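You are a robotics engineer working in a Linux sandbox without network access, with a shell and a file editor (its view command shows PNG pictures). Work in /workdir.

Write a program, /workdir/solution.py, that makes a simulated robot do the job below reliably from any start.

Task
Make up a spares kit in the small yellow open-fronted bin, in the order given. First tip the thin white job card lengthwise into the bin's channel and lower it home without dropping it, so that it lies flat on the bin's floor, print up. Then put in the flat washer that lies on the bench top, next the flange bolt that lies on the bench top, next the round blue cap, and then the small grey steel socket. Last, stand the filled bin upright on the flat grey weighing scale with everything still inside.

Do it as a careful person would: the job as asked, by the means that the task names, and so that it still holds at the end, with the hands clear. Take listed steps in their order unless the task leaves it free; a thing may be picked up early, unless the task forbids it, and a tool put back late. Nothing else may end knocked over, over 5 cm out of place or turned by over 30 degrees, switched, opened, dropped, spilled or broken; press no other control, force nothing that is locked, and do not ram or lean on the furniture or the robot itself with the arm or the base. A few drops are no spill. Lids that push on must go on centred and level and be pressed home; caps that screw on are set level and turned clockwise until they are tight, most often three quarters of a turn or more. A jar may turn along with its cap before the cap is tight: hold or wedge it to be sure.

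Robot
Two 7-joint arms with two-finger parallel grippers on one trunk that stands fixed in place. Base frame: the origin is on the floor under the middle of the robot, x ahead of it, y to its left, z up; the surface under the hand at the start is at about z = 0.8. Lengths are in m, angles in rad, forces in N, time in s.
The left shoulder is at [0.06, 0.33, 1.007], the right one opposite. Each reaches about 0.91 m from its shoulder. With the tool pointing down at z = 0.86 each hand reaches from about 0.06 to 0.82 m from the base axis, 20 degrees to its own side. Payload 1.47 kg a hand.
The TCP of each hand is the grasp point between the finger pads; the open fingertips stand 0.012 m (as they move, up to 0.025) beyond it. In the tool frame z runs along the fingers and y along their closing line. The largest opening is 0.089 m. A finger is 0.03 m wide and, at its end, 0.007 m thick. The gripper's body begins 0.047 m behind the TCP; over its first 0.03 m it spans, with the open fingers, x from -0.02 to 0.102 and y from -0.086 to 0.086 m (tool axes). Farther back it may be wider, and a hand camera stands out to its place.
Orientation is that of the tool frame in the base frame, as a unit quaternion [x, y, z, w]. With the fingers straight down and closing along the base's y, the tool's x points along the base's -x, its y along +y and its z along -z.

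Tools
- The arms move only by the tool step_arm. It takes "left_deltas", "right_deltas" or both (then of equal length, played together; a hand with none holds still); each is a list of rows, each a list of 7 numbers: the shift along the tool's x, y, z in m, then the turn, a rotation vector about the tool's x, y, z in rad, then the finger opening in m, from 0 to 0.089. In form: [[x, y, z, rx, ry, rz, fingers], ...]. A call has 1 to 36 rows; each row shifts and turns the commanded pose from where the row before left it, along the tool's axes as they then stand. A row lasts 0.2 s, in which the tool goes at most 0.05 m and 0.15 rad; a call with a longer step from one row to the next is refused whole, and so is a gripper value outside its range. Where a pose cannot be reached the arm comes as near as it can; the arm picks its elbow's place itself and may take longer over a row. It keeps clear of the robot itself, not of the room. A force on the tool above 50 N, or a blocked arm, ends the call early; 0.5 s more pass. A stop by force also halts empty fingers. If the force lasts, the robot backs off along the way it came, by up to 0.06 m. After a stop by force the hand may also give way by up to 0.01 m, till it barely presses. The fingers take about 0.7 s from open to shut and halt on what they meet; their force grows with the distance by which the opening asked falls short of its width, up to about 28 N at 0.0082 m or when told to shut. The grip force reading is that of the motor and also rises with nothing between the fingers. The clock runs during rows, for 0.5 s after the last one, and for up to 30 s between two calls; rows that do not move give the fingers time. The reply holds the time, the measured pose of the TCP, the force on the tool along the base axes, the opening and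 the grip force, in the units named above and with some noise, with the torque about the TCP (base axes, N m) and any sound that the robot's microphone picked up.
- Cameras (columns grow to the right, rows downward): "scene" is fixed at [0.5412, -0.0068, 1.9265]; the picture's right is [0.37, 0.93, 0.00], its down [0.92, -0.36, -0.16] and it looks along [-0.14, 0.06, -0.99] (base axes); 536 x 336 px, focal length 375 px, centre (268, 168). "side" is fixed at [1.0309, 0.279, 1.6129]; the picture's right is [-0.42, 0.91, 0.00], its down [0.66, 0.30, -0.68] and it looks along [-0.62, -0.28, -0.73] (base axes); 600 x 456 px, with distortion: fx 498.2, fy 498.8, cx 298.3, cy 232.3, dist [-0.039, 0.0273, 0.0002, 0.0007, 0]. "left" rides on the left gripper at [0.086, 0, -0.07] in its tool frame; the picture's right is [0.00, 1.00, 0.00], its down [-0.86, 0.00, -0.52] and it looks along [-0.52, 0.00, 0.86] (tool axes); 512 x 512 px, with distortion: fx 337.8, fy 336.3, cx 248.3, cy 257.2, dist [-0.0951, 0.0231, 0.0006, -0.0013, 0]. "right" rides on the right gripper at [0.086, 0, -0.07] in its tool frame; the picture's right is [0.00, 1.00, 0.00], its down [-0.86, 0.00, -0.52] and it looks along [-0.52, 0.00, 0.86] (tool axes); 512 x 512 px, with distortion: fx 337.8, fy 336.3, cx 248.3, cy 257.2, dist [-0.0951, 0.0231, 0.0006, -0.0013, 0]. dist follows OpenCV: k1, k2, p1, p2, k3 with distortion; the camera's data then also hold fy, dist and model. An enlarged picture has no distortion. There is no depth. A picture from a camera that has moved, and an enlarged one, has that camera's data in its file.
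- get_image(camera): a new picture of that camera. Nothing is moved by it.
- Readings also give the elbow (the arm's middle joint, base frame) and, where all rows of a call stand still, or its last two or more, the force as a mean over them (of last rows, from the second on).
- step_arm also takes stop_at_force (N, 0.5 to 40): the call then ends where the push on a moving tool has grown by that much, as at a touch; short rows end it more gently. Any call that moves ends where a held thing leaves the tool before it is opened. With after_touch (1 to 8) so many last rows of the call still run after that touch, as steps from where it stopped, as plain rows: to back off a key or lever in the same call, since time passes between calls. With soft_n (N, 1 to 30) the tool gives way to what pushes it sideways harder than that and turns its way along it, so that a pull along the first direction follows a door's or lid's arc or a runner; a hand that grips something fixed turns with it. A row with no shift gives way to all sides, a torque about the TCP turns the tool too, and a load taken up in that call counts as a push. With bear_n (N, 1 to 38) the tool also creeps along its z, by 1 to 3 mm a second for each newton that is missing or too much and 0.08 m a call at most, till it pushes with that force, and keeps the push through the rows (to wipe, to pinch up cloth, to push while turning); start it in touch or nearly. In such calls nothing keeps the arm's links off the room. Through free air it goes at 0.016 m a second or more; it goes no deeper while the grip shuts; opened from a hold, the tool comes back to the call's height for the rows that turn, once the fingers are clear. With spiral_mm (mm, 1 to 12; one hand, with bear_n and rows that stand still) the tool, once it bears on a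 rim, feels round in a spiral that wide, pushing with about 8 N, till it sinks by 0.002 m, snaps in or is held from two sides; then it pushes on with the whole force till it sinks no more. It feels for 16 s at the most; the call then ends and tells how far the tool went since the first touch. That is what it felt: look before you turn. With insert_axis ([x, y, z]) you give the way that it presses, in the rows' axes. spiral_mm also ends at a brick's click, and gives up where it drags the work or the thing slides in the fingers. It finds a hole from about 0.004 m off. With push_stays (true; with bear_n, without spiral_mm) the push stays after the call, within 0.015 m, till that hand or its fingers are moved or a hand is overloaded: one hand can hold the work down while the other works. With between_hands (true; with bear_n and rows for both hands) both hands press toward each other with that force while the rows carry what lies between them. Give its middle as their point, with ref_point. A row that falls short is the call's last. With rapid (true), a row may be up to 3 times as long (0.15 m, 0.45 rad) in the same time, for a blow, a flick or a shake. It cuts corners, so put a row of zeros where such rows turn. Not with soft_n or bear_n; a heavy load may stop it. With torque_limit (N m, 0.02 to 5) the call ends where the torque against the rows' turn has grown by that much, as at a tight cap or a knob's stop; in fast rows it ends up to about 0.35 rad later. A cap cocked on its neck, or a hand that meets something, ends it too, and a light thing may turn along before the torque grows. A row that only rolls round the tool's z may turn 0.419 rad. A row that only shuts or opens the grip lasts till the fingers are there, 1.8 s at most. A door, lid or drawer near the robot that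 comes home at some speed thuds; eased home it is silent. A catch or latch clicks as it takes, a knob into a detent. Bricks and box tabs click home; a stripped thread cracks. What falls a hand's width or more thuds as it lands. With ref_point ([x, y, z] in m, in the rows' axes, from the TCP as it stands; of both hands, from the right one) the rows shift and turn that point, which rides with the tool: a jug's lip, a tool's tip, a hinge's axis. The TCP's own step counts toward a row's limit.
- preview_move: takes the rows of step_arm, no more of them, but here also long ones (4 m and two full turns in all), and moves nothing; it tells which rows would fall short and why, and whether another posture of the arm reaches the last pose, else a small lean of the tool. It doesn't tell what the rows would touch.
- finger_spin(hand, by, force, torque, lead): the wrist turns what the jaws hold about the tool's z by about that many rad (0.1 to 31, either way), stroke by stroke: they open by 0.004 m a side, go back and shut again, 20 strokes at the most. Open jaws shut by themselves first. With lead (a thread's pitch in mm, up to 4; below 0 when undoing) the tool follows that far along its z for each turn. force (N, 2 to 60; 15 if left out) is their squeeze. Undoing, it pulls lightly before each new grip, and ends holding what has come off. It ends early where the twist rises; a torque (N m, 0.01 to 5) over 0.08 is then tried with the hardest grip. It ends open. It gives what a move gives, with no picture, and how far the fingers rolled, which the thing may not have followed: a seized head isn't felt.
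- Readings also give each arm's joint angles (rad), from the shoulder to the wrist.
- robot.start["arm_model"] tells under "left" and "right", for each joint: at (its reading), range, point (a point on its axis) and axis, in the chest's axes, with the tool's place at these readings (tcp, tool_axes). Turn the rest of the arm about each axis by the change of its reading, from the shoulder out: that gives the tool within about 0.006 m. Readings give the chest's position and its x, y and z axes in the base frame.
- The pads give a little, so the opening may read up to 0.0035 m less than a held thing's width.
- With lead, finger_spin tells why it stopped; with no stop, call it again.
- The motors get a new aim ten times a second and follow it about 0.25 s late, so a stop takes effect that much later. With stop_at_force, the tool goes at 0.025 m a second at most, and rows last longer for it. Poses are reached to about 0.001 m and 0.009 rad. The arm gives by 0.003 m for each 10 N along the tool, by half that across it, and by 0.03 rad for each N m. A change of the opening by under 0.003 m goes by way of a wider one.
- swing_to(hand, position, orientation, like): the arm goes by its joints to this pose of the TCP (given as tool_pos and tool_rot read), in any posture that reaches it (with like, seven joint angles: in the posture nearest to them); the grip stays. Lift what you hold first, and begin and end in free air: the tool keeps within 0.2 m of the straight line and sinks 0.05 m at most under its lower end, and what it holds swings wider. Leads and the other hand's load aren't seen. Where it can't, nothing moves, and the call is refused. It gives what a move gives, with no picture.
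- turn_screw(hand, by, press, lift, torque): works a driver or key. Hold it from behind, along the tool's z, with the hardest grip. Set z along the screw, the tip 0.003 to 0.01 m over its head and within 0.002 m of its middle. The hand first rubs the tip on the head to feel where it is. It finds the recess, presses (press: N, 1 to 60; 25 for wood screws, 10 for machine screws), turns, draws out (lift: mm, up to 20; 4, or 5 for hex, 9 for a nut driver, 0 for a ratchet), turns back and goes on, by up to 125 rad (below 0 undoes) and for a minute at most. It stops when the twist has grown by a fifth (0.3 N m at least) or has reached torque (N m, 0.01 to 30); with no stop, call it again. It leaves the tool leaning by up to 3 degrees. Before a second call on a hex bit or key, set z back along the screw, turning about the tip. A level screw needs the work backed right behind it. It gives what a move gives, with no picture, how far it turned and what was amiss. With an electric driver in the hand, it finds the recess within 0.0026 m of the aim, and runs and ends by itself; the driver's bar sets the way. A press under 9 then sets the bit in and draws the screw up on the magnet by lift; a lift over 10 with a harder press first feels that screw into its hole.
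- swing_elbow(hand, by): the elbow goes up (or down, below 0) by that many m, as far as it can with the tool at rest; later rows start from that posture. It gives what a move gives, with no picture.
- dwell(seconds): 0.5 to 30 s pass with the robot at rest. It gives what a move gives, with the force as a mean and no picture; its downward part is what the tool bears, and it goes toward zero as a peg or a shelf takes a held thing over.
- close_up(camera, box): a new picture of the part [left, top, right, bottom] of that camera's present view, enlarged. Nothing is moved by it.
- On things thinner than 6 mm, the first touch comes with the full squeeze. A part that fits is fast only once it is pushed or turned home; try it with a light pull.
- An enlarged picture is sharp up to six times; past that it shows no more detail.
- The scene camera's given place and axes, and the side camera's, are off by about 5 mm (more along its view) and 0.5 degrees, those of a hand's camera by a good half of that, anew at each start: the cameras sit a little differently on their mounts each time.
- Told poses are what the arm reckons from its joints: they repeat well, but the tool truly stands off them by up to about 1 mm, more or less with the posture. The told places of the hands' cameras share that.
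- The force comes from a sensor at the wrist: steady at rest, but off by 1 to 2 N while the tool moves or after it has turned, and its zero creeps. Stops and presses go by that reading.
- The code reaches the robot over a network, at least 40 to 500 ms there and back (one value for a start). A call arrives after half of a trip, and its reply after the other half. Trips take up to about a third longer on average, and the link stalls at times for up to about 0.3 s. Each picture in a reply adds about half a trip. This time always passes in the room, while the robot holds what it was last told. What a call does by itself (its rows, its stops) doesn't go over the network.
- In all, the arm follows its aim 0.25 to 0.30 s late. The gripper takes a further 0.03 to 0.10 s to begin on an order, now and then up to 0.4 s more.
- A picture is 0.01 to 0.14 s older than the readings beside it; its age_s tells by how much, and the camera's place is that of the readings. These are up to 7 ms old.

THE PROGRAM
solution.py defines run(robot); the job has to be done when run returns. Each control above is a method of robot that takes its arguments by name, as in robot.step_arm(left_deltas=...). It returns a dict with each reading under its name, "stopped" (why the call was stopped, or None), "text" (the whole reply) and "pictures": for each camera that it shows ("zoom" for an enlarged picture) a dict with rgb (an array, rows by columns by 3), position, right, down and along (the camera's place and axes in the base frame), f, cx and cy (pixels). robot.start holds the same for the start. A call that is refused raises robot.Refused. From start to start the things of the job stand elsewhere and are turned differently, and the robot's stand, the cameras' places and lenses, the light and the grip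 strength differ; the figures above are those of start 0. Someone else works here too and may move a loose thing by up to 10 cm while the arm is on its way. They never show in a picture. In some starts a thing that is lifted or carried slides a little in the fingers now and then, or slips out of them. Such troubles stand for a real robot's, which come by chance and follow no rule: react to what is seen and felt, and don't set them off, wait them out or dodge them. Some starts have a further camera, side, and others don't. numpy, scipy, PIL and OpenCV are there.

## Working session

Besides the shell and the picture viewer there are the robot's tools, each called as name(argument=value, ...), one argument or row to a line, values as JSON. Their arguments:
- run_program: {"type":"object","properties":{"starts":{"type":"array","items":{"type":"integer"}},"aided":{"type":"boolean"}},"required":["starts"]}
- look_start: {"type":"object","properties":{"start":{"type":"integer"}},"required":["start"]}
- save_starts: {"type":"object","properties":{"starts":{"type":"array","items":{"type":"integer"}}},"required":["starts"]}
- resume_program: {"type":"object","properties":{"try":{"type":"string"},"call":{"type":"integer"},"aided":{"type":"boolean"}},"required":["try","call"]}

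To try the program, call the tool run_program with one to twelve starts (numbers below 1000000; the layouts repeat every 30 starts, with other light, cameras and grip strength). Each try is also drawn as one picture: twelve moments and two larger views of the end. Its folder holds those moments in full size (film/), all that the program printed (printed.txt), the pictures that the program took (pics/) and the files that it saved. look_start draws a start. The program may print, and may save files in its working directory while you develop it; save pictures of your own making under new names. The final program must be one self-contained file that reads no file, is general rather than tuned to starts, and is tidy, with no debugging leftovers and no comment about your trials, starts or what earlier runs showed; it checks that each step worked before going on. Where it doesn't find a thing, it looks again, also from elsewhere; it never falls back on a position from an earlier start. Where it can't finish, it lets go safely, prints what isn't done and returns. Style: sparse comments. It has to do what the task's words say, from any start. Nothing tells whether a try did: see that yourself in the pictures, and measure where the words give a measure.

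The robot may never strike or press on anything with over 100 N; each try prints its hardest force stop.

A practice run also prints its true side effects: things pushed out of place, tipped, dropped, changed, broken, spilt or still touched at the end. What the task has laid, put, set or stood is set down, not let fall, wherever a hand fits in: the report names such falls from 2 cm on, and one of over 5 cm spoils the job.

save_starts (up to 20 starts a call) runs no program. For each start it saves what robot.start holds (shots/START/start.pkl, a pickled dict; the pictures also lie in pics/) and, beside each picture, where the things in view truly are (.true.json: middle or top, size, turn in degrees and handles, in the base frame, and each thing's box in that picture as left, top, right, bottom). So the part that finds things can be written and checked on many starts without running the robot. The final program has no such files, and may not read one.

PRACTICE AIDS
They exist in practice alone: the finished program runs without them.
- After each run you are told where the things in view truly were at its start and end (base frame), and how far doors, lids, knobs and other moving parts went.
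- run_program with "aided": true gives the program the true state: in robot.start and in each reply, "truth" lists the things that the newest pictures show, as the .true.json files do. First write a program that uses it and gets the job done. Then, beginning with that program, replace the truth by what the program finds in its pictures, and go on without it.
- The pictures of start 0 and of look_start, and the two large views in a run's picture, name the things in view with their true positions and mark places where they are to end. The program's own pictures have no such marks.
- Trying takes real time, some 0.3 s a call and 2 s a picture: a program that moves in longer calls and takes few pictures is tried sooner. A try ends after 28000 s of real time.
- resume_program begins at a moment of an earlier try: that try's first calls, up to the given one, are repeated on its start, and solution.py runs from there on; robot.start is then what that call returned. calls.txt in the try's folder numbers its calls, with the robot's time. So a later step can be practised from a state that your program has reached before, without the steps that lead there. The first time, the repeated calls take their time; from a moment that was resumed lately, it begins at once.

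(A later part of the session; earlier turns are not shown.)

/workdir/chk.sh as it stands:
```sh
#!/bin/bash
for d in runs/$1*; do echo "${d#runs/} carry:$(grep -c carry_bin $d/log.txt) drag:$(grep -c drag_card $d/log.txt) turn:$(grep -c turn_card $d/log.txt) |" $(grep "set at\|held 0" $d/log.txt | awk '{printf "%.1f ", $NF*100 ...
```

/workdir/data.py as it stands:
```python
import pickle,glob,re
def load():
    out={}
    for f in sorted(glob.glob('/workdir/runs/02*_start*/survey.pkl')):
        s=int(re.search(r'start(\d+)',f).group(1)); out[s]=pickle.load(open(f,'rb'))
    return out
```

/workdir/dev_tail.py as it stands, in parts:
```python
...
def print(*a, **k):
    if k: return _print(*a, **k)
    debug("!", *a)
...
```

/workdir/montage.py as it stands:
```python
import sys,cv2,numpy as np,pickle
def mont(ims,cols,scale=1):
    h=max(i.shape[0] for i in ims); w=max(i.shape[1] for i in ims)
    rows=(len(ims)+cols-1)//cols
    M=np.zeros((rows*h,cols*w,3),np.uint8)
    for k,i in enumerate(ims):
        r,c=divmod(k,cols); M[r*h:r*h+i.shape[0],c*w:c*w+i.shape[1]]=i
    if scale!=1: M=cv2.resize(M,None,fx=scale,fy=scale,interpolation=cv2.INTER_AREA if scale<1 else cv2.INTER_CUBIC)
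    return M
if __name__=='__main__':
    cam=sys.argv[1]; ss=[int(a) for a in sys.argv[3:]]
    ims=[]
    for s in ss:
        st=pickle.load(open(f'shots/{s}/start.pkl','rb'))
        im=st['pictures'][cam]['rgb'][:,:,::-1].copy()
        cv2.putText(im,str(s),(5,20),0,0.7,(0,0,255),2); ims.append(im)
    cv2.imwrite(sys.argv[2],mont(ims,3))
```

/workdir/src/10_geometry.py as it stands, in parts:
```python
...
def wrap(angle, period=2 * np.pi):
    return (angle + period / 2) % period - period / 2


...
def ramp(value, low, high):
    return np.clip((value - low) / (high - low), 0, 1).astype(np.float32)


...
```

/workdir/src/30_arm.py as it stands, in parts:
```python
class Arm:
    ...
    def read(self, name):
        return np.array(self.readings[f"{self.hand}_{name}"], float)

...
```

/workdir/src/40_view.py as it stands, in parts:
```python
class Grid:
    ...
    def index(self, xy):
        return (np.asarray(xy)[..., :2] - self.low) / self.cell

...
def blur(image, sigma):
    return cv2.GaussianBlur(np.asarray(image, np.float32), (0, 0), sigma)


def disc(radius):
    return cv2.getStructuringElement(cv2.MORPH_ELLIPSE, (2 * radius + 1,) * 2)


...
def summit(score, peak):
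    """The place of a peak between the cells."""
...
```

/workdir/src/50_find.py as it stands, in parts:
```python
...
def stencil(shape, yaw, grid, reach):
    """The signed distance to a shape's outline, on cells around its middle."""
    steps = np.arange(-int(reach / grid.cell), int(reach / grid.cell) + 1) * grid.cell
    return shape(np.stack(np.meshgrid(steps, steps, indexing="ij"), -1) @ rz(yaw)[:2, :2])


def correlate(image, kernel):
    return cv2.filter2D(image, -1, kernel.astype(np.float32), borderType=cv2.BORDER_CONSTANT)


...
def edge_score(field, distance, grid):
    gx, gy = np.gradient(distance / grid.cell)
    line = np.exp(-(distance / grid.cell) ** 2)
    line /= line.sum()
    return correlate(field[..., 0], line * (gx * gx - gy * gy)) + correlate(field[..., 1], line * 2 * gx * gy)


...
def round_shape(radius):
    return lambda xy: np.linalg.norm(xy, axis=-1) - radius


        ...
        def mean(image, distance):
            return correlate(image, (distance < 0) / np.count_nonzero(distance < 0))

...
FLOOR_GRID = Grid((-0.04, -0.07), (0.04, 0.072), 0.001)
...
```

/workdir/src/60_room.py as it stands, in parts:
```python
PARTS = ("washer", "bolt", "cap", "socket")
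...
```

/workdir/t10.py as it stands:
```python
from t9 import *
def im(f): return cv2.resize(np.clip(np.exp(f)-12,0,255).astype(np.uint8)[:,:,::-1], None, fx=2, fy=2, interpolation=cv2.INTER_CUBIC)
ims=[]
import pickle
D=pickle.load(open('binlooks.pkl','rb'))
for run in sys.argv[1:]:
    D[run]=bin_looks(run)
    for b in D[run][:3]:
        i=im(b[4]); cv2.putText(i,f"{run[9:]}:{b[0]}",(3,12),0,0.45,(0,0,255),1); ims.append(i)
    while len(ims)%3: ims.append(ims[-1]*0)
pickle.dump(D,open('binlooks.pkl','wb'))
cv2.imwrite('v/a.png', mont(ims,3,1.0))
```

run_program(
  starts=[115,116,117,118,119,120],
  aided=true,
)

```text
start 115: the program ran to its end; ended at 936 s after 418 calls; force stops 0; side effects: none; picture: runs/039_start115/film.png
truly, at the start (base frame, m): job card middle [0.381, 0.389, 0.8], turned -123.0 degrees; small bolt bin top [0.447, 0.028, 0.804], turned 167.0 degrees; washer middle [0.4, 0.138, 0.801], turned -166.0 degrees; flange bolt middle [0.323, 0.064, 0.808], turned 118.0 degrees; new breather cap middle [0.613, 0.283, 0.808], turned 97.0 degrees; socket middle [0.556, 0.052, 0.814], turned -17.0 degrees; small bolt bin middle [0.447, 0.03, 0.837], turned 167.0 degrees; bench scale middle [0.416, -0.434, 0.809], turned -106.0 degrees; rubber stamp middle [0.58, -0.297, 0.839], turned -90.0 degrees; sponge middle [0.65, -0.05, 0.816]; bench scale tare button middle [0.318, -0.463, 0.819], slid to -0.0 (shut 0.0, open 0.002)
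truly, at the end (base frame, m): job card middle [0.417, -0.032, 0.804], turned 46.0 degrees; small bolt bin top [0.424, -0.024, 0.804], turned 137.0 degrees; washer middle [0.465, -0.01, 0.805], turned 78.0 degrees; flange bolt middle [0.323, 0.064, 0.808], turned 118.0 degrees; new breather cap middle [0.613, 0.283, 0.808], turned 97.0 degrees; socket middle [0.556, 0.052, 0.814], turned -17.0 degrees; small bolt bin middle [0.426, -0.023, 0.837], turned 137.0 degrees; bench scale middle [0.416, -0.434, 0.809], turned -106.0 degrees; bench scale tare button middle [0.318, -0.463, 0.819], slid to -0.0 (shut 0.0, open 0.002); nutrunner trigger middle [0.644, -0.51, 1.003], slid to -0.0 (shut 0.0, open 0.004); main battery pack middle [0.67, -0.51, 1.112], turned -90.0 degrees; left bench drawer middle [0.444, 0.25, 0.675], slid to 0.0 (shut 0.0, open 0.38)
truly, parts that move: bench scale tare button slides from 0 (shut) to 2 (open) mm: -0 at the start, -0 to -0 on the way, -0 at the end; nutrunner trigger slides from 0 (shut) to 4 (open) mm: -0 at the start, -0 to -0 on the way, -0 at the end; left bench drawer slides from 0 (shut) to 380 (open) mm: 0 at the start, 0 to 0 on the way, 0 at the end
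[107] ! Trying again: the card slipped out of the fingers.
[309] ! Trying again: the washer slipped out of the fingers.
[418] ! Stopped: can't find the washer. Not done: putting in the washer, putting in the bolt, putting in the cap, putting in the socket, standing the bin on the scale.

start 116: the program ran to its end; ended at 809 s after 442 calls; force stops 0; side effects: none; picture: runs/039_start116/film.png
truly, at the start (base frame, m): job card middle [0.456, 0.314, 0.8], turned -66.0 degrees; small bolt bin top [0.482, -0.111, 0.804], turned -172.0 degrees; washer middle [0.471, 0.154, 0.801], turned -5.0 degrees; flange bolt middle [0.326, -0.019, 0.808], turned 115.0 degrees; new breather cap middle [0.68, 0.321, 0.808], turned -61.0 degrees; socket middle [0.541, 0.246, 0.814], turned -77.0 degrees; small bolt bin middle [0.482, -0.109, 0.837], turned -172.0 degrees; bench scale middle [0.428, -0.351, 0.809], turned 21.0 degrees
truly, at the end (base frame, m): job card middle [0.431, -0.35, 0.822], turned -83.0 degrees; small bolt bin top [0.429, -0.352, 0.822], turned -173.0 degrees; washer middle [0.445, -0.29, 0.823], turned -54.0 degrees; flange bolt middle [0.419, -0.35, 0.83], turned 96.0 degrees; new breather cap middle [0.403, -0.295, 0.83], turned 54.0 degrees; socket middle [0.451, -0.326, 0.836], turned -50.0 degrees; small bolt bin middle [0.429, -0.35, 0.855], turned -173.0 degrees; bench scale middle [0.428, -0.351, 0.809], turned 21.0 degrees; bench scale tare button middle [0.51, -0.412, 0.819], slid to -0.0 (shut 0.0, open 0.002)
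truly, parts that move: bench scale tare button slides from 0 (shut) to 2 (open) mm: -0 at the start, -0 to -0 on the way, -0 at the end; nutrunner trigger slides from 0 (shut) to 4 (open) mm: -0 at the start, -0 to -0 on the way, -0 at the end; left bench drawer slides from 0 (shut) to 380 (open) mm: 0 at the start, 0 to 0 on the way, 0 at the end
[95] ! Trying again: the card slipped out of the fingers.
[245] ! Trying again: the fingers missed the washer.
[271] ! Trying again: the fingers missed the washer.
[302] ! Trying again: the washer slipped out of the fingers.
[358] ! Trying again: the cap slipped out of the fingers.
[379] ! Trying again: the socket slipped out of the fingers.
[407] ! Trying again: the bin doesn't come down where it should.

start 117: the program ran to its end; ended at 789 s after 417 calls; force stops 0; side effects: none; picture: runs/039_start117/film.png
truly, at the start (base frame, m): job card middle [0.35, 0.382, 0.8], turned 57.0 degrees; small bolt bin top [0.401, 0.01, 0.804], turned -118.0 degrees; washer middle [0.519, 0.2, 0.801], turned -16.0 degrees; flange bolt middle [0.539, -0.125, 0.808], turned -134.0 degrees; new breather cap middle [0.343, 0.165, 0.808], turned 49.0 degrees; socket middle [0.527, 0.405, 0.814], turned -37.0 degrees; small bolt bin middle [0.399, 0.011, 0.837], turned -118.0 degrees; bench scale middle [0.437, -0.351, 0.809], turned 6.0 degrees; rubber stamp middle [0.58, -0.257, 0.839], turned -90.0 degrees; sponge middle [0.65, -0.05, 0.816]
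truly, at the end (base frame, m): job card middle [0.433, -0.364, 0.822], turned -97.0 degrees; small bolt bin top [0.435, -0.354, 0.822], turned 173.0 degrees; washer middle [0.457, -0.32, 0.823], turned -7.0 degrees; flange bolt middle [0.421, -0.367, 0.83], turned 83.0 degrees; new breather cap middle [0.42, -0.32, 0.83], turned -14.0 degrees; socket middle [0.457, -0.351, 0.836], turned 151.0 degrees; small bolt bin middle [0.435, -0.352, 0.855], turned 173.0 degrees; bench scale middle [0.437, -0.351, 0.809], turned 6.0 degrees; nutrunner trigger middle [0.644, -0.51, 1.003], slid to -0.0 (shut 0.0, open 0.004); main battery pack middle [0.67, -0.51, 1.112], turned -90.0 degrees; bench scale tare button middle [0.501, -0.431, 0.819], slid to -0.0 (shut 0.0, open 0.002)
truly, parts that move: nutrunner trigger slides from 0 (shut) to 4 (open) mm: -0 at the start, -0 to -0 on the way, -0 at the end; bench scale tare button slides from 0 (shut) to 2 (open) mm: -0 at the start, -0 to -0 on the way, -0 at the end; left bench drawer slides from 0 (shut) to 380 (open) mm: 0 at the start, 0 to 0 on the way, 0 at the end
[128] ! Trying again: the card slipped out of the fingers.
[299] ! Trying again: the washer slipped out of the fingers.
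[359] ! Trying again: the cap slipped out of the fingers.
[384] ! Trying again: the socket slipped out of the fingers.

start 118: the program ran to its end; ended at 597 s after 334 calls; force stops 0; side effects: card was dropped, not set down; picture: runs/039_start118/film.png
truly, at the start (base frame, m): job card middle [0.3, 0.427, 0.8], turned 75.0 degrees; small bolt bin top [0.424, 0.033, 0.804], turned -6.0 degrees; washer middle [0.33, -0.044, 0.801], turned 22.0 degrees; flange bolt middle [0.554, -0.02, 0.808], turned -142.0 degrees; new breather cap middle [0.444, 0.202, 0.808], turned -38.0 degrees; socket middle [0.598, 0.239, 0.814], turned -2.0 degrees; small bolt bin middle [0.424, 0.031, 0.837], turned -6.0 degrees; bench scale middle [0.415, -0.278, 0.809], turned -71.0 degrees; rubber stamp middle [0.58, -0.276, 0.839], turned -90.0 degrees; bench scale tare button middle [0.351, -0.358, 0.819], slid to -0.0 (shut 0.0, open 0.002); sponge middle [0.65, -0.05, 0.816]
truly, at the end (base frame, m): job card middle [0.41, -0.28, 0.822], turned -172.0 degrees; small bolt bin top [0.412, -0.279, 0.822], turned 95.0 degrees; washer middle [0.451, -0.295, 0.823], turned -28.0 degrees; flange bolt middle [0.398, -0.267, 0.83], turned 5.0 degrees; new breather cap middle [0.447, -0.255, 0.83], turned 173.0 degrees; socket middle [0.418, -0.298, 0.836], turned -70.0 degrees; small bolt bin middle [0.414, -0.279, 0.855], turned 95.0 degrees; bench scale middle [0.415, -0.278, 0.809], turned -71.0 degrees; bench scale tare button middle [0.351, -0.358, 0.819], slid to -0.0 (shut 0.0, open 0.002); nutrunner trigger middle [0.644, -0.51, 1.003], slid to -0.0 (shut 0.0, open 0.004); main battery pack middle [0.67, -0.51, 1.112], turned -90.0 degrees
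truly, parts that move: bench scale tare button slides from 0 (shut) to 2 (open) mm: -0 at the start, -0 to -0 on the way, -0 at the end; nutrunner trigger slides from 0 (shut) to 4 (open) mm: -0 at the start, -0 to -0 on the way, -0 at the end; left bench drawer slides from 0 (shut) to 380 (open) mm: 0 at the start, 0 to 0 on the way, 0 at the end
[126] ! Trying again: the card slipped out of the fingers.
[192] ! Trying again: the washer slipped out of the fingers.
[262] ! Trying again: the fingers missed the cap.
[285] ! Trying again: the cap slipped out of the fingers.
[306] ! Trying again: the socket slipped out of the fingers.

start 119: the program ran to its end; ended at 859 s after 453 calls; force stops 0; side effects: none; picture: runs/039_start119/film.png
truly, at the start (base frame, m): job card middle [0.401, 0.415, 0.8], turned 85.0 degrees; small bolt bin top [0.5, 0.212, 0.804], turned -20.0 degrees; washer middle [0.319, 0.373, 0.801], turned -111.0 degrees; flange bolt middle [0.324, 0.045, 0.808], turned -6.0 degrees; new breather cap middle [0.602, 0.22, 0.808], turned 91.0 degrees; socket middle [0.478, 0.445, 0.814], turned -56.0 degrees; small bolt bin middle [0.499, 0.21, 0.837], turned -20.0 degrees; bench scale middle [0.425, -0.25, 0.809], turned -2.0 degrees
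truly, at the end (base frame, m): job card middle [0.423, -0.242, 0.822], turned -104.0 degrees; small bolt bin top [0.426, -0.247, 0.822], turned -15.0 degrees; washer middle [0.394, -0.286, 0.823], turned 108.0 degrees; flange bolt middle [0.43, -0.257, 0.83], turned -90.0 degrees; new breather cap middle [0.436, -0.296, 0.83], turned 82.0 degrees; socket middle [0.396, -0.254, 0.836], turned -152.0 degrees; small bolt bin middle [0.425, -0.249, 0.855], turned -15.0 degrees; bench scale middle [0.425, -0.25, 0.809], turned -2.0 degrees
truly, parts that move: bench scale tare button slides from 0 (shut) to 2 (open) mm: -0 at the start, -0 to -0 on the way, -0 at the end; nutrunner trigger slides from 0 (shut) to 4 (open) mm: -0 at the start, -0 to -0 on the way, -0 at the end; left bench drawer slides from 0 (shut) to 380 (open) mm: 0 at the start, 0 to 0 on the way, 0 at the end
[117] ! Trying again: the card slipped out of the fingers.
[296] ! Trying again: the washer slipped out of the fingers.
[352] ! Trying again: the cap slipped out of the fingers.
[374] ! Trying again: the socket slipped out of the fingers.
[392] ! Trying again: the bin slipped out of the fingers.

start 120: the program ran to its end; ended at 910 s after 458 calls; force stops 0; side effects: none; picture: runs/039_start120/film.png
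truly, at the start (base frame, m): job card middle [0.415, 0.367, 0.8], turned -102.0 degrees; small bolt bin top [0.583, 0.05, 0.804], turned 180.0 degrees; washer middle [0.409, 0.11, 0.801], turned 178.0 degrees; flange bolt middle [0.341, -0.132, 0.808], turned 87.0 degrees; new breather cap middle [0.383, 0.208, 0.808], turned 68.0 degrees; socket middle [0.605, 0.351, 0.814], turned -10.0 degrees; small bolt bin middle [0.583, 0.052, 0.837], turned 180.0 degrees; bench scale middle [0.456, -0.319, 0.809], turned -36.0 degrees; bench scale tare button middle [0.451, -0.421, 0.819], slid to -0.0 (shut 0.0, open 0.002)
truly, at the end (base frame, m): job card middle [0.446, -0.324, 0.822], turned 41.0 degrees; small bolt bin top [0.455, -0.32, 0.822], turned 131.0 degrees; washer middle [0.492, -0.304, 0.823], turned -48.0 degrees; flange bolt middle [0.435, -0.317, 0.83], turned 41.0 degrees; new breather cap middle [0.469, -0.282, 0.83], turned 130.0 degrees; socket middle [0.471, -0.333, 0.836], turned 30.0 degrees; small bolt bin middle [0.457, -0.319, 0.855], turned 131.0 degrees; bench scale middle [0.456, -0.319, 0.809], turned -36.0 degrees; bench scale tare button middle [0.451, -0.421, 0.819], slid to -0.0 (shut 0.0, open 0.002)
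truly, parts that move: bench scale tare button slides from 0 (shut) to 2 (open) mm: -0 at the start, -0 to -0 on the way, -0 at the end; nutrunner trigger slides from 0 (shut) to 4 (open) mm: -0 at the start, -0 to -0 on the way, -0 at the end; left bench drawer slides from 0 (shut) to 380 (open) mm: 0 at the start, 0 to 0 on the way, 0 at the end
[105] ! Trying again: the bin slipped out of the fingers.
[177] ! Trying again: the card slipped out of the fingers.
[347] ! Trying again: the washer slipped out of the fingers.
[400] ! Trying again: the cap slipped out of the fingers.
[425] ! Trying again: the socket slipped out of the fingers.
```

```bash
cd /workdir; ./chk.sh 039 0; for s in 115 116 118; do echo "== $s"; grep "#" runs/039_start$s/log.txt | grep -E "INJECT|!|~|novelty|held|card in bin|carry_bin" | cut -c4-140 | head -32; done
```

```text
039_start115 carry:1 drag:5 turn:3 | 26.0 | nov 0.15 | (-2 0.41 s0.00) (18 0.34 s1.00) (76 0.00 s1.00)
039_start116 carry:1 drag:3 turn:3 | 18.0 15.6 26.0 10.0 -0.3 27.6 16.8 | nov 0.55 0.90 0.64 0.49 | (40 0.28 s0.17) (18 0.34 s1.00) (76 0.02 s0.97)
039_start117 carry:2 drag:5 turn:3 | 26.1 9.9 0.3 27.5 17.1 | nov 0.56 0.94 0.66 0.55 | (-2 0.41 s0.00) (18 0.33 s1.00) (76 -0.01 s0.98)
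039_start118 carry:3 drag:3 turn:2 | 26.0 9.9 -0.1 18.3 27.2 16.8 | nov 0.81 0.89 0.74 0.66 | (15 0.34 s0.99) (76 0.00 s1.00)
039_start119 carry:1 drag:6 turn:4 | 25.8 9.9 0.6 27.2 19.0 | nov 0.64 0.81 0.51 0.66 | (-2 0.41 s0.00) (18 0.33 s1.00) (77 0.01 s0.84)
039_start120 carry:2 drag:4 turn:4 | 25.9 10.1 0.6 27.1 17.3 | nov 0.81 0.85 0.96 0.63 | (40 0.28 s0.14) (17 0.34 s1.00) (76 -0.01 s0.97)
== 115
# [52]   ~ card [0.381, 0.389, 0.8] -> [0.352, 0.426, 0.8] -151.0 0
# [65]   ~ card [0.352, 0.426, 0.8] -> [0.345, 0.468, 0.8] 180.0 0
# [78]   ~ card [0.345, 0.468, 0.8] -> [0.315, 0.526, 0.8] 179.0 0
# [91]   ~ card [0.315, 0.526, 0.8] -> [0.282, 0.582, 0.8] 179.0 0
# [106]   ~ card [0.282, 0.582, 0.8] -> [0.419, 0.582, 0.951] 179.0 0
# [106] INJECT card late
# [107] ! Trying again: the card slipped out of the fingers.
# [110]   ~ card [0.419, 0.582, 0.951] -> [0.448, 0.388, 0.8] 144.0 0
# [110] card in bin [ 0.     -0.002   0.      0.4131] 0.0
# [162]   ~ card [0.448, 0.388, 0.8] -> [0.436, 0.333, 0.8] 179.0 0
# [177]   ~ card [0.436, 0.333, 0.8] -> [0.367, 0.244, 0.8] 179.0 0
# [189]   ~ card [0.367, 0.244, 0.8] -> [0.331, 0.195, 0.8] 178.0 0
# [202]   ~ card [0.331, 0.195, 0.8] -> [0.286, 0.137, 0.8] 178.0 0
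# [218]   ~ card [0.286, 0.137, 0.8] -> [0.417, 0.137, 0.95] 178.0 0
# [221]   ~ card [0.417, 0.137, 0.95] -> [0.458, 0.072, 0.939] 77.0 20
# [229]   ~ card [0.458, 0.072, 0.939] -> [0.457, 0.07, 0.824] 77.0 18
# [229] card in bin [-0.0004  0.0181 -0.      0.3394] 1.0
# [245]   ~ card [0.457, 0.07, 0.824] -> [0.444, 0.016, 0.804] 77.0 0
# [245] card in bin [ 0.0004  0.0755 -0.0003  0.0029] 1.0
# [259] INJECT bin mid
# [268] carry_bin left [ 0.4171 -0.0319  2.3933]
# [271]   ~ card [0.444, 0.016, 0.804] -> [0.417, -0.032, 0.804] 46.0 0
# [271]   ~ bin [0.447, 0.028, 0.837] -> [0.426, -0.023, 0.837] 137.0 0
# [303] washer held 0.026
# [308]   ~ washer [0.4, 0.137, 0.801] -> [0.465, -0.01, 0.901] 78.0 0
# [308] INJECT washer hover
# [309] ! Trying again: the washer slipped out of the fingers.
# [312]   ~ washer [0.465, -0.01, 0.901] -> [0.465, -0.01, 0.805] 78.0 0
# [312] novelty 0.1499
# [418] ! Stopped: can't find the washer. Not done: putting in the washer, putting in the bolt, putting in the cap, putting in the socket
== 116
# [51]   ~ card [0.456, 0.314, 0.8] -> [0.417, 0.274, 0.8] -33.0 0
# [64]   ~ card [0.417, 0.274, 0.8] -> [0.413, 0.225, 0.8] 3.0 0
# [78]   ~ card [0.413, 0.225, 0.8] -> [0.337, 0.184, 0.8] 4.0 0
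# [94]   ~ card [0.337, 0.184, 0.8] -> [0.465, 0.184, 0.952] 4.0 1
# [94] INJECT card late
# [95] ! Trying again: the card slipped out of the fingers.
# [98]   ~ card [0.465, 0.184, 0.952] -> [0.479, 0.097, 0.801] -22.0 2
# [98] card in bin [0.0056 0.0401 0.0006 0.2761] 0.1667
# [148]   ~ card [0.479, 0.097, 0.801] -> [0.36, 0.096, 0.801] -20.0 2
# [148]   ~ washer [0.471, 0.154, 0.801] -> [0.351, 0.152, 0.801] -3.0 0
# [162]   ~ card [0.36, 0.096, 0.801] -> [0.367, 0.13, 0.802] -5.0 3
# [176]   ~ card [0.367, 0.13, 0.802] -> [0.33, 0.129, 0.802] -4.0 3
# [176]   ~ washer [0.351, 0.152, 0.801] -> [0.314, 0.152, 0.801] -2.0 0
# [192]   ~ card [0.33, 0.129, 0.802] -> [0.466, 0.129, 0.954] -4.0 3
# [195]   ~ card [0.466, 0.129, 0.954] -> [0.477, -0.065, 0.944] -81.0 19
# [204]   ~ card [0.477, -0.065, 0.944] -> [0.476, -0.069, 0.824] -81.0 18
# [204] card in bin [-0.0001  0.0183  0.0078  0.3401] 1.0
# [215]   ~ card [0.476, -0.069, 0.824] -> [0.483, -0.123, 0.804] -82.0 0
# [215] card in bin [ 0.0006  0.0758 -0.0023  0.0178] 0.9677
# [244] washer held 0.018
# [245] ! Trying again: the fingers missed the washer.
# [270] washer held 0.0156
# [271] ! Trying again: the fingers missed the washer.
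# [276]   ~ washer [0.314, 0.153, 0.801] -> [0.316, 0.162, 0.801] -7.0 0
# [296] washer held 0.026
# [301]   ~ washer [0.316, 0.162, 0.801] -> [0.496, -0.075, 0.901] -53.0 0
# [301] INJECT washer hover
# [302] ! Trying again: the washer slipped out of the fingers.
# [305]   ~ washer [0.496, -0.075, 0.901] -> [0.496, -0.075, 0.805] -53.0 0
# [305] novelty 0.5535
# [320] bolt held 0.01
# [325]   ~ bolt [0.326, -0.019, 0.808] -> [0.47, -0.131, 0.908] 98.0 1
== 118
# [51]   ~ card [0.3, 0.427, 0.8] -> [0.348, 0.473, 0.8] 75.0 0
# [65]   ~ card [0.348, 0.473, 0.8] -> [0.394, 0.435, 0.8] 37.0 0
# [78]   ~ card [0.394, 0.435, 0.8] -> [0.381, 0.49, 0.8] 0.0 0
# [91]   ~ card [0.381, 0.49, 0.8] -> [0.337, 0.539, 0.8] 1.0 0
# [104]   ~ card [0.337, 0.539, 0.8] -> [0.286, 0.579, 0.8] 0.0 0
# [118]   ~ card [0.286, 0.579, 0.8] -> [0.416, 0.58, 0.954] 1.0 1
# [123]   ~ card [0.416, 0.58, 0.954] -> [0.421, -0.01, 0.936] 84.0 19
# [125] INJECT card hover
# [126] ! Trying again: the card slipped out of the fingers.
# [129]   ~ card [0.421, -0.01, 0.936] -> [0.418, -0.014, 0.825] 84.0 19
# [129] card in bin [-0.0008  0.0149  0.0028  0.3414] 0.9904
# [141]   ~ card [0.418, -0.014, 0.825] -> [0.423, 0.046, 0.804] 84.0 0
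# [141] card in bin [-0.0022  0.0764 -0.0002  0.0006] 1.0
# [155] INJECT bin mid
# [164] carry_bin left [0.4245 0.0636 7.222 ]
# [166]   ~ card [0.423, 0.046, 0.804] -> [0.433, 0.056, 0.804] 147.0 0
# [166]   ~ bin [0.424, 0.033, 0.837] -> [0.438, 0.054, 0.837] 54.0 0
# [186] washer held 0.026
# [191]   ~ washer [0.33, -0.044, 0.801] -> [0.456, 0.018, 0.9] -66.0 0
# [191] INJECT washer hover
# [192] ! Trying again: the washer slipped out of the fingers.
# [195]   ~ washer [0.456, 0.018, 0.9] -> [0.455, 0.018, 0.805] -69.0 0
# [195] novelty 0.8141
# [215] carry_bin left [0.408  0.0541 0.9395]
# [217]   ~ card [0.433, 0.056, 0.804] -> [0.404, 0.056, 0.804] 147.0 0
# [217]   ~ washer [0.455, 0.018, 0.805] -> [0.426, 0.018, 0.805] -69.0 0
# [217]   ~ bin [0.438, 0.054, 0.837] -> [0.408, 0.054, 0.837] 54.0 0
# [232] bolt held 0.0099
# [237]   ~ bolt [0.554, -0.02, 0.808] -> [0.403, 0.074, 0.907] -36.0 1
# [247]   ~ bolt [0.403, 0.074, 0.907] -> [0.404, 0.073, 0.812] -36.0 1
# [247] novelty 0.8936
# [261] cap held 0.0183
```

```bash
cd /workdir && awk '$1>=226 && $1<=246 || $1>=256 && $1<=271 || $1>=284 && $1<=297' runs/039_start116/log.txt | grep -v "#" | sed -E 's/(y[-0-9]+) \[[-0-9. ]+\]/\1/' | cut -c1-140; grep "#" runs/039_start118/log.txt | awk -F'[][]' '$2>=248 && $2<=275' | cut -c4-120
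```

```text
226 446 step_arm r 18 [0.34   0.1241 0.9602] y-45 [ 0.  -0.3 -0.5] 0.0696 0.0   
227 448 step_arm r 1 [0.3393 0.1246 0.9255] y-45 [-0.1 -0.5 -0.1] 0.0696 0.0   
229 449 step_arm r 2 [0.3386 0.1241 0.9593] y-45 [ 0.1  0.  -0.6] 0.0696 0.0   
230 452 step_arm r 9 [ 0.4775 -0.086   0.9823] y-82 [-0.3 -0.8 -0.4] 0.0696 0.0   
232 453 step_arm r 1 [ 0.4777 -0.0855  0.9823] y-82 [-0.3 -0.1 -0.6] 0.0416 0.0   
233 456 step_arm r 10 [0.3139 0.151  0.9602] y-30 [ 0.4 -0.6 -0.6] 0.0416 0.0   
234 457 step_arm r 1 [0.3126 0.1508 0.9249] y-30 [ 0.1 -0.5 -0.5] 0.0416 0.0   
236 462 step_arm r 20 [0.3122 0.1511 0.8291] y-30 [0.2 0.2 0.2] 0.0416 0.1 {'stop_at_force': 5.0}  
237 464 step_arm r 11 [0.3133 0.1506 0.8234] y-30 [-0.6  0.   0.5] 0.0416 0.2 {'stop_at_force': 2.0} stopped in row 9 (right hand): the forc
238 465 step_arm r 5 [0.3131 0.1507 0.8233] y-30 [ 0.2 -0.3  0.4] 0.0416 0.2 {'stop_at_force': 2.0} stopped in row 4 (right hand): the force
239 467 step_arm r 3 [0.3134 0.151  0.8232] y-30 [-0.7 -1.5  5.2] 0.0423 1.1 {'bear_n': 3}  
240 469 step_arm r 5 [0.3129 0.1509 0.8268] y-30 [0.4 0.9 2.7] 0.026 0.0 {'bear_n': 3}  
241 470 step_arm r 5 [0.3128 0.1509 0.8268] y-30 [0.3 0.6 2.9] 0.026 0.1 {'bear_n': 3}  
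242 473 step_arm r 5 [0.3125 0.151  0.8271] y-30 [ 0.2 -0.4  1. ] 0.024 0.1 {'bear_n': 3}  
243 474 step_arm r 1 [0.313  0.1512 0.8295] y-30 [0.3 0.4 0.2] 0.024 0.1   
244 476 step_arm r 3 [0.3131 0.1512 0.8296] y-30 [ 0.6 -0.1 -0.3] 0.018 0.1   
245 477 step_arm r 1 [0.3131 0.1512 0.8296] y-30 [ 0.4  0.2 -0.2] 0.042 0.1   
246 479 step_arm r 7 [0.3125 0.1504 0.9588] y-30 [-0.1  0.  -0.6] 0.042 0.1   
256 495 step_arm r 20 [0.3137 0.1527 0.8291] y-30 [0.  0.1 0.2] 0.042 0.2 {'stop_at_force': 5.0}  
257 498 step_arm r 11 [0.313  0.1527 0.8234] y-30 [-0.5 -0.2  0.6] 0.042 0.6 {'stop_at_force': 2.0} stopped in row 10 (right hand): the forc
258 499 step_arm r 5 [0.313  0.1527 0.8234] y-30 [-0.5  0.1  0.3] 0.042 0.2 {'stop_at_force': 2.0} stopped in row 4 (right hand): the force 
259 500 step_arm r 3 [0.3131 0.1529 0.8233] y-30 [-0.7 -0.8  3.5] 0.0423 1.1 {'bear_n': 3}  
260 502 step_arm r 5 [0.3131 0.1533 0.8241] y-30 [-0.6 -0.3  2.4] 0.03 7.0 {'bear_n': 3}  
261 503 step_arm r 1 [0.3131 0.1529 0.8232] y-30 [0.9 1.4 2.3] 0.0416 0.1   
262 505 step_arm r 4 [0.3123 0.1523 0.8304] y-7 [-0.1 -0.2 -0.4] 0.0416 0.2 {'stop_at_force': 10.0}  
263 507 step_arm r 12 [0.3124 0.1526 0.8234] y-7 [-0.2 -0.2  1.2] 0.0416 0.1 {'stop_at_force': 2.0} stopped in row 11 (right hand): the forc
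264 509 step_arm r 5 [0.3124 0.1526 0.8234] y-7 [ 0.6 -0.2  0.4] 0.0416 0.5 {'stop_at_force': 2.0} stopped in row 4 (right hand): the force 
265 510 step_arm r 3 [0.3122 0.1527 0.8235] y-7 [ 0.  -0.8  3. ] 0.042 0.5 {'bear_n': 3}  
266 512 step_arm r 5 [0.3125 0.1518 0.8245] y-7 [ 0.  -1.   1.9] 0.0281 0.9 {'bear_n': 3}  
267 513 step_arm r 5 [0.3125 0.1519 0.8246] y-7 [1.7 0.  2.3] 0.026 0.2 {'bear_n': 3}  
268 515 step_arm r 5 [0.3123 0.1521 0.8246] y-7 [0.6 0.1 2.7] 0.026 6.0 {'bear_n': 3}  
269 516 step_arm r 1 [0.3118 0.1518 0.8262] y-7 [-0.2  0.2 -0.6] 0.026 5.7   
270 518 step_arm r 3 [0.3122 0.1518 0.8268] y-7 [0.2 0.  0.1] 0.0156 0.2  stopped in row 3 (right hand): the held thing left the tool; 
271 519 step_arm r 1 [0.3122 0.1517 0.8268] y-7 [ 0.1  0.  -0.2] 0.0416 0.0   
285 544 step_arm r 19 [0.3161 0.1616 0.9592] y-135 [-0.1  0.6  0.2] 0.0416 0.2   
286 545 step_arm r 1 [0.3154 0.1605 0.9252] y-135 [-0.3  0.8  0.3] 0.0416 0.0   
288 549 step_arm r 20 [0.3156 0.1604 0.8294] y-135 [ 0.2 -0.2 -0.4] 0.0416 0.1 {'stop_at_force': 5.0}  
289 552 step_arm r 11 [0.3148 0.1608 0.8235] y-135 [ 0.  -0.1  0.5] 0.042 0.4 {'stop_at_force': 2.0} stopped in row 10 (right hand): the for
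290 553 step_arm r 5 [0.3149 0.1609 0.8235] y-135 [-0.1 -0.2  0.5] 0.042 0.1 {'stop_at_force': 2.0} stopped in row 4 (right hand): the force
291 554 step_arm r 3 [0.315  0.1612 0.8235] y-135 [-0.1 -1.1  3.5] 0.042 0.7 {'bear_n': 3}  
292 556 step_arm r 5 [0.3154 0.1607 0.8246] y-135 [ 1.6 -0.2  2.8] 0.0284 0.7 {'bear_n': 3}  
293 558 step_arm r 5 [0.3158 0.16   0.8242] y-135 [ 1.3 -1.5  3.2] 0.0264 0.6 {'bear_n': 3}  
294 560 step_arm r 5 [0.314  0.1612 0.8245] y-135 [-0.3 -0.2  2.7] 0.026 6.3 {'bear_n': 3}  
295 561 step_arm r 1 [0.3145 0.1603 0.8262] y-135 [0.6 0.3 0. ] 0.026 6.4   
296 562 step_arm r 3 [0.3145 0.1604 0.8264] y-135 [ 0.1  0.2 -0.5] 0.026 25.1   
297 564 step_arm r 3 [0.3151 0.1605 0.8361] y-135 [ 0.1 -0.1 -0.5] 0.026 24.4   
# [251] spot cap   [0.444 0.202 0.   ] 0.98 err [0 0]
# [255] spot bin   [0.408 0.054 0.938] 0.78 err [ 2 -1] -0d
# [259] still cap   [0.444 0.202 0.   ] 0.94 err [0 0]
# [261] cap held 0.0183
# [262] ! Trying again: the fingers missed the cap.
# [263] @ 263 put_part cap
# [266]   ~ cap [0.444, 0.202, 0.808] -> [0.464, 0.142, 0.808] -36.0 0
# [266] spot cap  NO [0.448 0.2   0.   ] 0.0 err [-16  58]
# [266] spot cap   [0.465 0.142 0.   ] 0.98 err [1 0]
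# [271] spot cap   [0.466 0.142 0.   ] 0.98 err [2 0]
# [274] spot bin   [0.409 0.054 0.939] 0.79 err [ 2 -1] -0d
```

```bash
cd /workdir && python3 t10.py 037_start{111,112,113,114} 039_start{115,116,117,118,119,120} && cat > t11.py <<'EOF'
from lib import *
import pickle
np.set_printoptions(precision=2, suppress=True, linewidth=200)
D=pickle.load(open('binlooks.pkl','rb'))
G=FLOOR_GRID
def nov2(before, after, lo=0.04, hi=0.08, hp=12, band=0.0015, tol=1, soft=0.012):
    old, new = (picture - blur(picture, hp) for picture in (before, after))
    score = cv2.matchTemplate(old[..., 1], new[5:-5, 5:-5, 1], cv2.TM_CCOEFF_NORMED)
    shift = summit(score, np.unravel_index(score.argmax(), score.shape)) - 5
    new = ndimage.shift(new, [*shift, 0], order=1, mode="nearest")
    change = np.max([np.min(np.maximum(a - cv2.dilate(b, disc(tol)), cv2.erode(b, disc(tol)) - a), axis=2)
                     for a, b in ((old, new), (new, old))], axis=0)
    warmth = [picture[..., 0] - picture[..., 2] for picture in (before, after)]
    wall = np.min([cv2.dilate(np.float32(w > np.median(w) + 0.4), disc(4)) for w in warmth], axis=0)
    c = ramp(change, lo, hi) * (1 - wall)
    k = np.abs(stencil(round_shape(0.0135), 0, G, 0.018)) < band
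    def fld(d):
        gx, gy = (cv2.Sobel(d, cv2.CV_32F, 1 - i, i, scale=0.125) for i in (1, 0))
        return np.stack([(gx * gx - gy * gy).mean(2), 2 * (gx * gy).mean(2)], 2) / ((gx * gx + gy * gy).mean(2) + soft ** 2)[..., None]
    f = fld(new-old)
    rim = np.max([edge_score(f, stencil(round_shape(r), 0, G, 0.018), G) for r in (0.0135,0.0145)],axis=0)
    f2 = fld(new)-fld(old)
    rim2 = np.max([edge_score(f2, stencil(round_shape(r), 0, G, 0.018), G) for r in (0.0135,0.0145)],axis=0)
    b=correlate(c, k / k.sum())
    return b.max(), rim.max(), rim2.max(), (b+rim).max()
for kw in (dict(), dict(lo=0.02, hi=0.05, soft=0.02), dict(lo=0.02, hi=0.05, hp=6, soft=0.007), dict(lo=0.01, hi=0.04, hp=6, band=0.002, soft=0.004)):
    neg, pos = [], []
    for run,B in D.items():
        for a, b in itertools.combinations(B, 2):
            if abs(wrap(a[2]-b[2])) < 0.1 and a[1] == b[1] and len(a[3])==0:
                if len(b[3]) == 0: neg.append(nov2(a[4], b[4], **kw))
                elif len(b[3]) == 1: pos.append(nov2(a[4], b[4], **kw))
    neg=np.array(neg); pos=np.array(pos)
    print(kw, len(neg), len(pos))
    for k,n in enumerate(("band","rim","rim2","sum")):
        print('  ',n,'neg', np.sort(neg[:,k])[::-1][:4], 'washer', np.sort(pos[:,k])[:8])
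EOF
python3 t11.py
```

```text
{} 42 60
   band neg [0.23 0.22 0.12 0.09] washer [0.15 0.15 0.16 0.21 0.21 0.21 0.22 0.24]
   rim neg [0.37 0.31 0.3  0.3 ] washer [0.47 0.49 0.5  0.51 0.52 0.54 0.54 0.54]
   rim2 neg [0.35 0.33 0.32 0.31] washer [0.31 0.31 0.34 0.37 0.4  0.41 0.41 0.41]
   sum neg [0.39 0.34 0.33 0.32] washer [0.61 0.62 0.63 0.65 0.67 0.7  0.7  0.71]
{'lo': 0.02, 'hi': 0.05, 'soft': 0.02} 42 60
   band neg [0.37 0.34 0.27 0.21] washer [0.18 0.19 0.23 0.32 0.33 0.33 0.34 0.34]
   rim neg [0.3  0.27 0.25 0.25] washer [0.42 0.44 0.44 0.45 0.46 0.46 0.48 0.48]
   rim2 neg [0.29 0.28 0.23 0.23] washer [0.28 0.29 0.31 0.32 0.35 0.36 0.36 0.36]
   sum neg [0.39 0.39 0.36 0.34] washer [0.6  0.61 0.64 0.71 0.73 0.73 0.76 0.77]
{'lo': 0.02, 'hi': 0.05, 'hp': 6, 'soft': 0.007} 42 60
   band neg [0.21 0.2  0.14 0.13] washer [0.16 0.18 0.18 0.2  0.2  0.21 0.24 0.25]
   rim neg [0.42 0.39 0.35 0.35] washer [0.49 0.51 0.52 0.53 0.54 0.55 0.55 0.56]
   rim2 neg [0.34 0.32 0.31 0.3 ] washer [0.23 0.27 0.28 0.28 0.28 0.3  0.33 0.34]
   sum neg [0.44 0.4  0.38 0.36] washer [0.71 0.72 0.73 0.73 0.73 0.74 0.76 0.79]
{'lo': 0.01, 'hi': 0.04, 'hp': 6, 'band': 0.002, 'soft': 0.004} 42 60
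   band neg [0.3  0.29 0.17 0.16] washer [0.2  0.2  0.2  0.27 0.28 0.29 0.29 0.31]
   rim neg [0.44 0.41 0.41 0.38] washer [0.5  0.53 0.54 0.54 0.55 0.56 0.57 0.57]
   rim2 neg [0.4  0.4  0.39 0.36] washer [0.25 0.29 0.32 0.32 0.32 0.34 0.34 0.36]
   sum neg [0.47 0.44 0.44 0.43] washer [0.79 0.81 0.82 0.82 0.83 0.85 0.86 0.86]
```

```bash
cd /workdir && python3 - <<'EOF'
s=open('t11.py').read()
s=s[:s.index('for kw in')]+'''
for kw in (dict(), dict(lo=0.02, hi=0.05, hp=6, soft=0.007), dict(lo=0.01, hi=0.04, hp=6, band=0.002, soft=0.004), dict(lo=0.02, hi=0.06, hp=10, band=0.002, soft=0.005), dict(lo=0.02, hi=0.06, hp=6, band=0.002, soft=0.004)):
    neg, pos = {i:[] for i in range(5)}, {i:[] for i in range(1,5)}
    for run,B in D.items():
        for a, b in itertools.combinations(B, 2):
            if abs(wrap(a[2]-b[2])) < 0.1 and a[1] == b[1]:
                if len(b[3]) == len(a[3]): neg[len(a[3])].append(nov2(a[4], b[4], **kw)[3])
                elif len(b[3]) == 1+len(a[3]): pos[len(b[3])].append(nov2(a[4], b[4], **kw)[3])
    print(kw)
    for i in range(4): print('  ',PARTS[i],'neg', np.sort(neg[i])[::-1][:4], 'pos', np.sort(pos[i+1])[:6])
'''
open('t11.py','w').write(s)
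EOF
python3 t11.py
```

```text
{}
   washer neg [0.39 0.34 0.33 0.32] pos [0.61 0.62 0.63 0.65 0.67 0.7 ]
   bolt neg [0.57 0.42 0.41 0.39] pos [0.79 0.79 0.81 0.82 0.86 0.86]
   cap neg [0.8  0.74 0.73 0.53] pos [0.97 0.99 1.01 1.03 1.04 1.05]
   socket neg [0.58 0.56 0.47 0.45] pos [0.69 0.69 0.69 0.69 0.71 0.72]
{'lo': 0.02, 'hi': 0.05, 'hp': 6, 'soft': 0.007}
   washer neg [0.44 0.4  0.38 0.36] pos [0.71 0.72 0.73 0.73 0.73 0.74]
   bolt neg [0.65 0.56 0.52 0.47] pos [0.82 0.87 0.88 0.88 0.89 0.89]
   cap neg [0.85 0.79 0.76 0.65] pos [1.1  1.13 1.14 1.14 1.14 1.15]
   socket neg [0.72 0.65 0.55 0.54] pos [0.63 0.7  0.73 0.76 0.77 0.78]
{'lo': 0.01, 'hi': 0.04, 'hp': 6, 'band': 0.002, 'soft': 0.004}
   washer neg [0.47 0.44 0.44 0.43] pos [0.79 0.81 0.82 0.82 0.83 0.85]
   bolt neg [0.8  0.67 0.62 0.57] pos [0.9  0.94 0.94 0.96 0.98 0.99]
   cap neg [0.88 0.82 0.81 0.79] pos [1.14 1.17 1.17 1.17 1.18 1.19]
   socket neg [0.88 0.77 0.66 0.61] pos [0.68 0.78 0.8  0.8  0.82 0.83]
{'lo': 0.02, 'hi': 0.06, 'hp': 10, 'band': 0.002, 'soft': 0.005}
   washer neg [0.46 0.4  0.39 0.39] pos [0.75 0.75 0.76 0.78 0.79 0.8 ]
   bolt neg [0.76 0.59 0.54 0.52] pos [0.98 0.99 1.   1.01 1.01 1.01]
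   cap neg [0.87 0.79 0.78 0.75] pos [1.07 1.08 1.09 1.1  1.1  1.11]
   socket neg [0.79 0.71 0.56 0.56] pos [0.75 0.76 0.78 0.79 0.81 0.82]
{'lo': 0.02, 'hi': 0.06, 'hp': 6, 'band': 0.002, 'soft': 0.004}
   washer neg [0.45 0.42 0.42 0.41] pos [0.73 0.73 0.74 0.74 0.75 0.78]
   bolt neg [0.7  0.57 0.5  0.48] pos [0.8  0.82 0.83 0.85 0.86 0.86]
   cap neg [0.84 0.77 0.75 0.69] pos [1.05 1.09 1.09 1.09 1.1  1.1 ]
   socket neg [0.73 0.71 0.62 0.55] pos [0.63 0.68 0.71 0.71 0.76 0.77]
```

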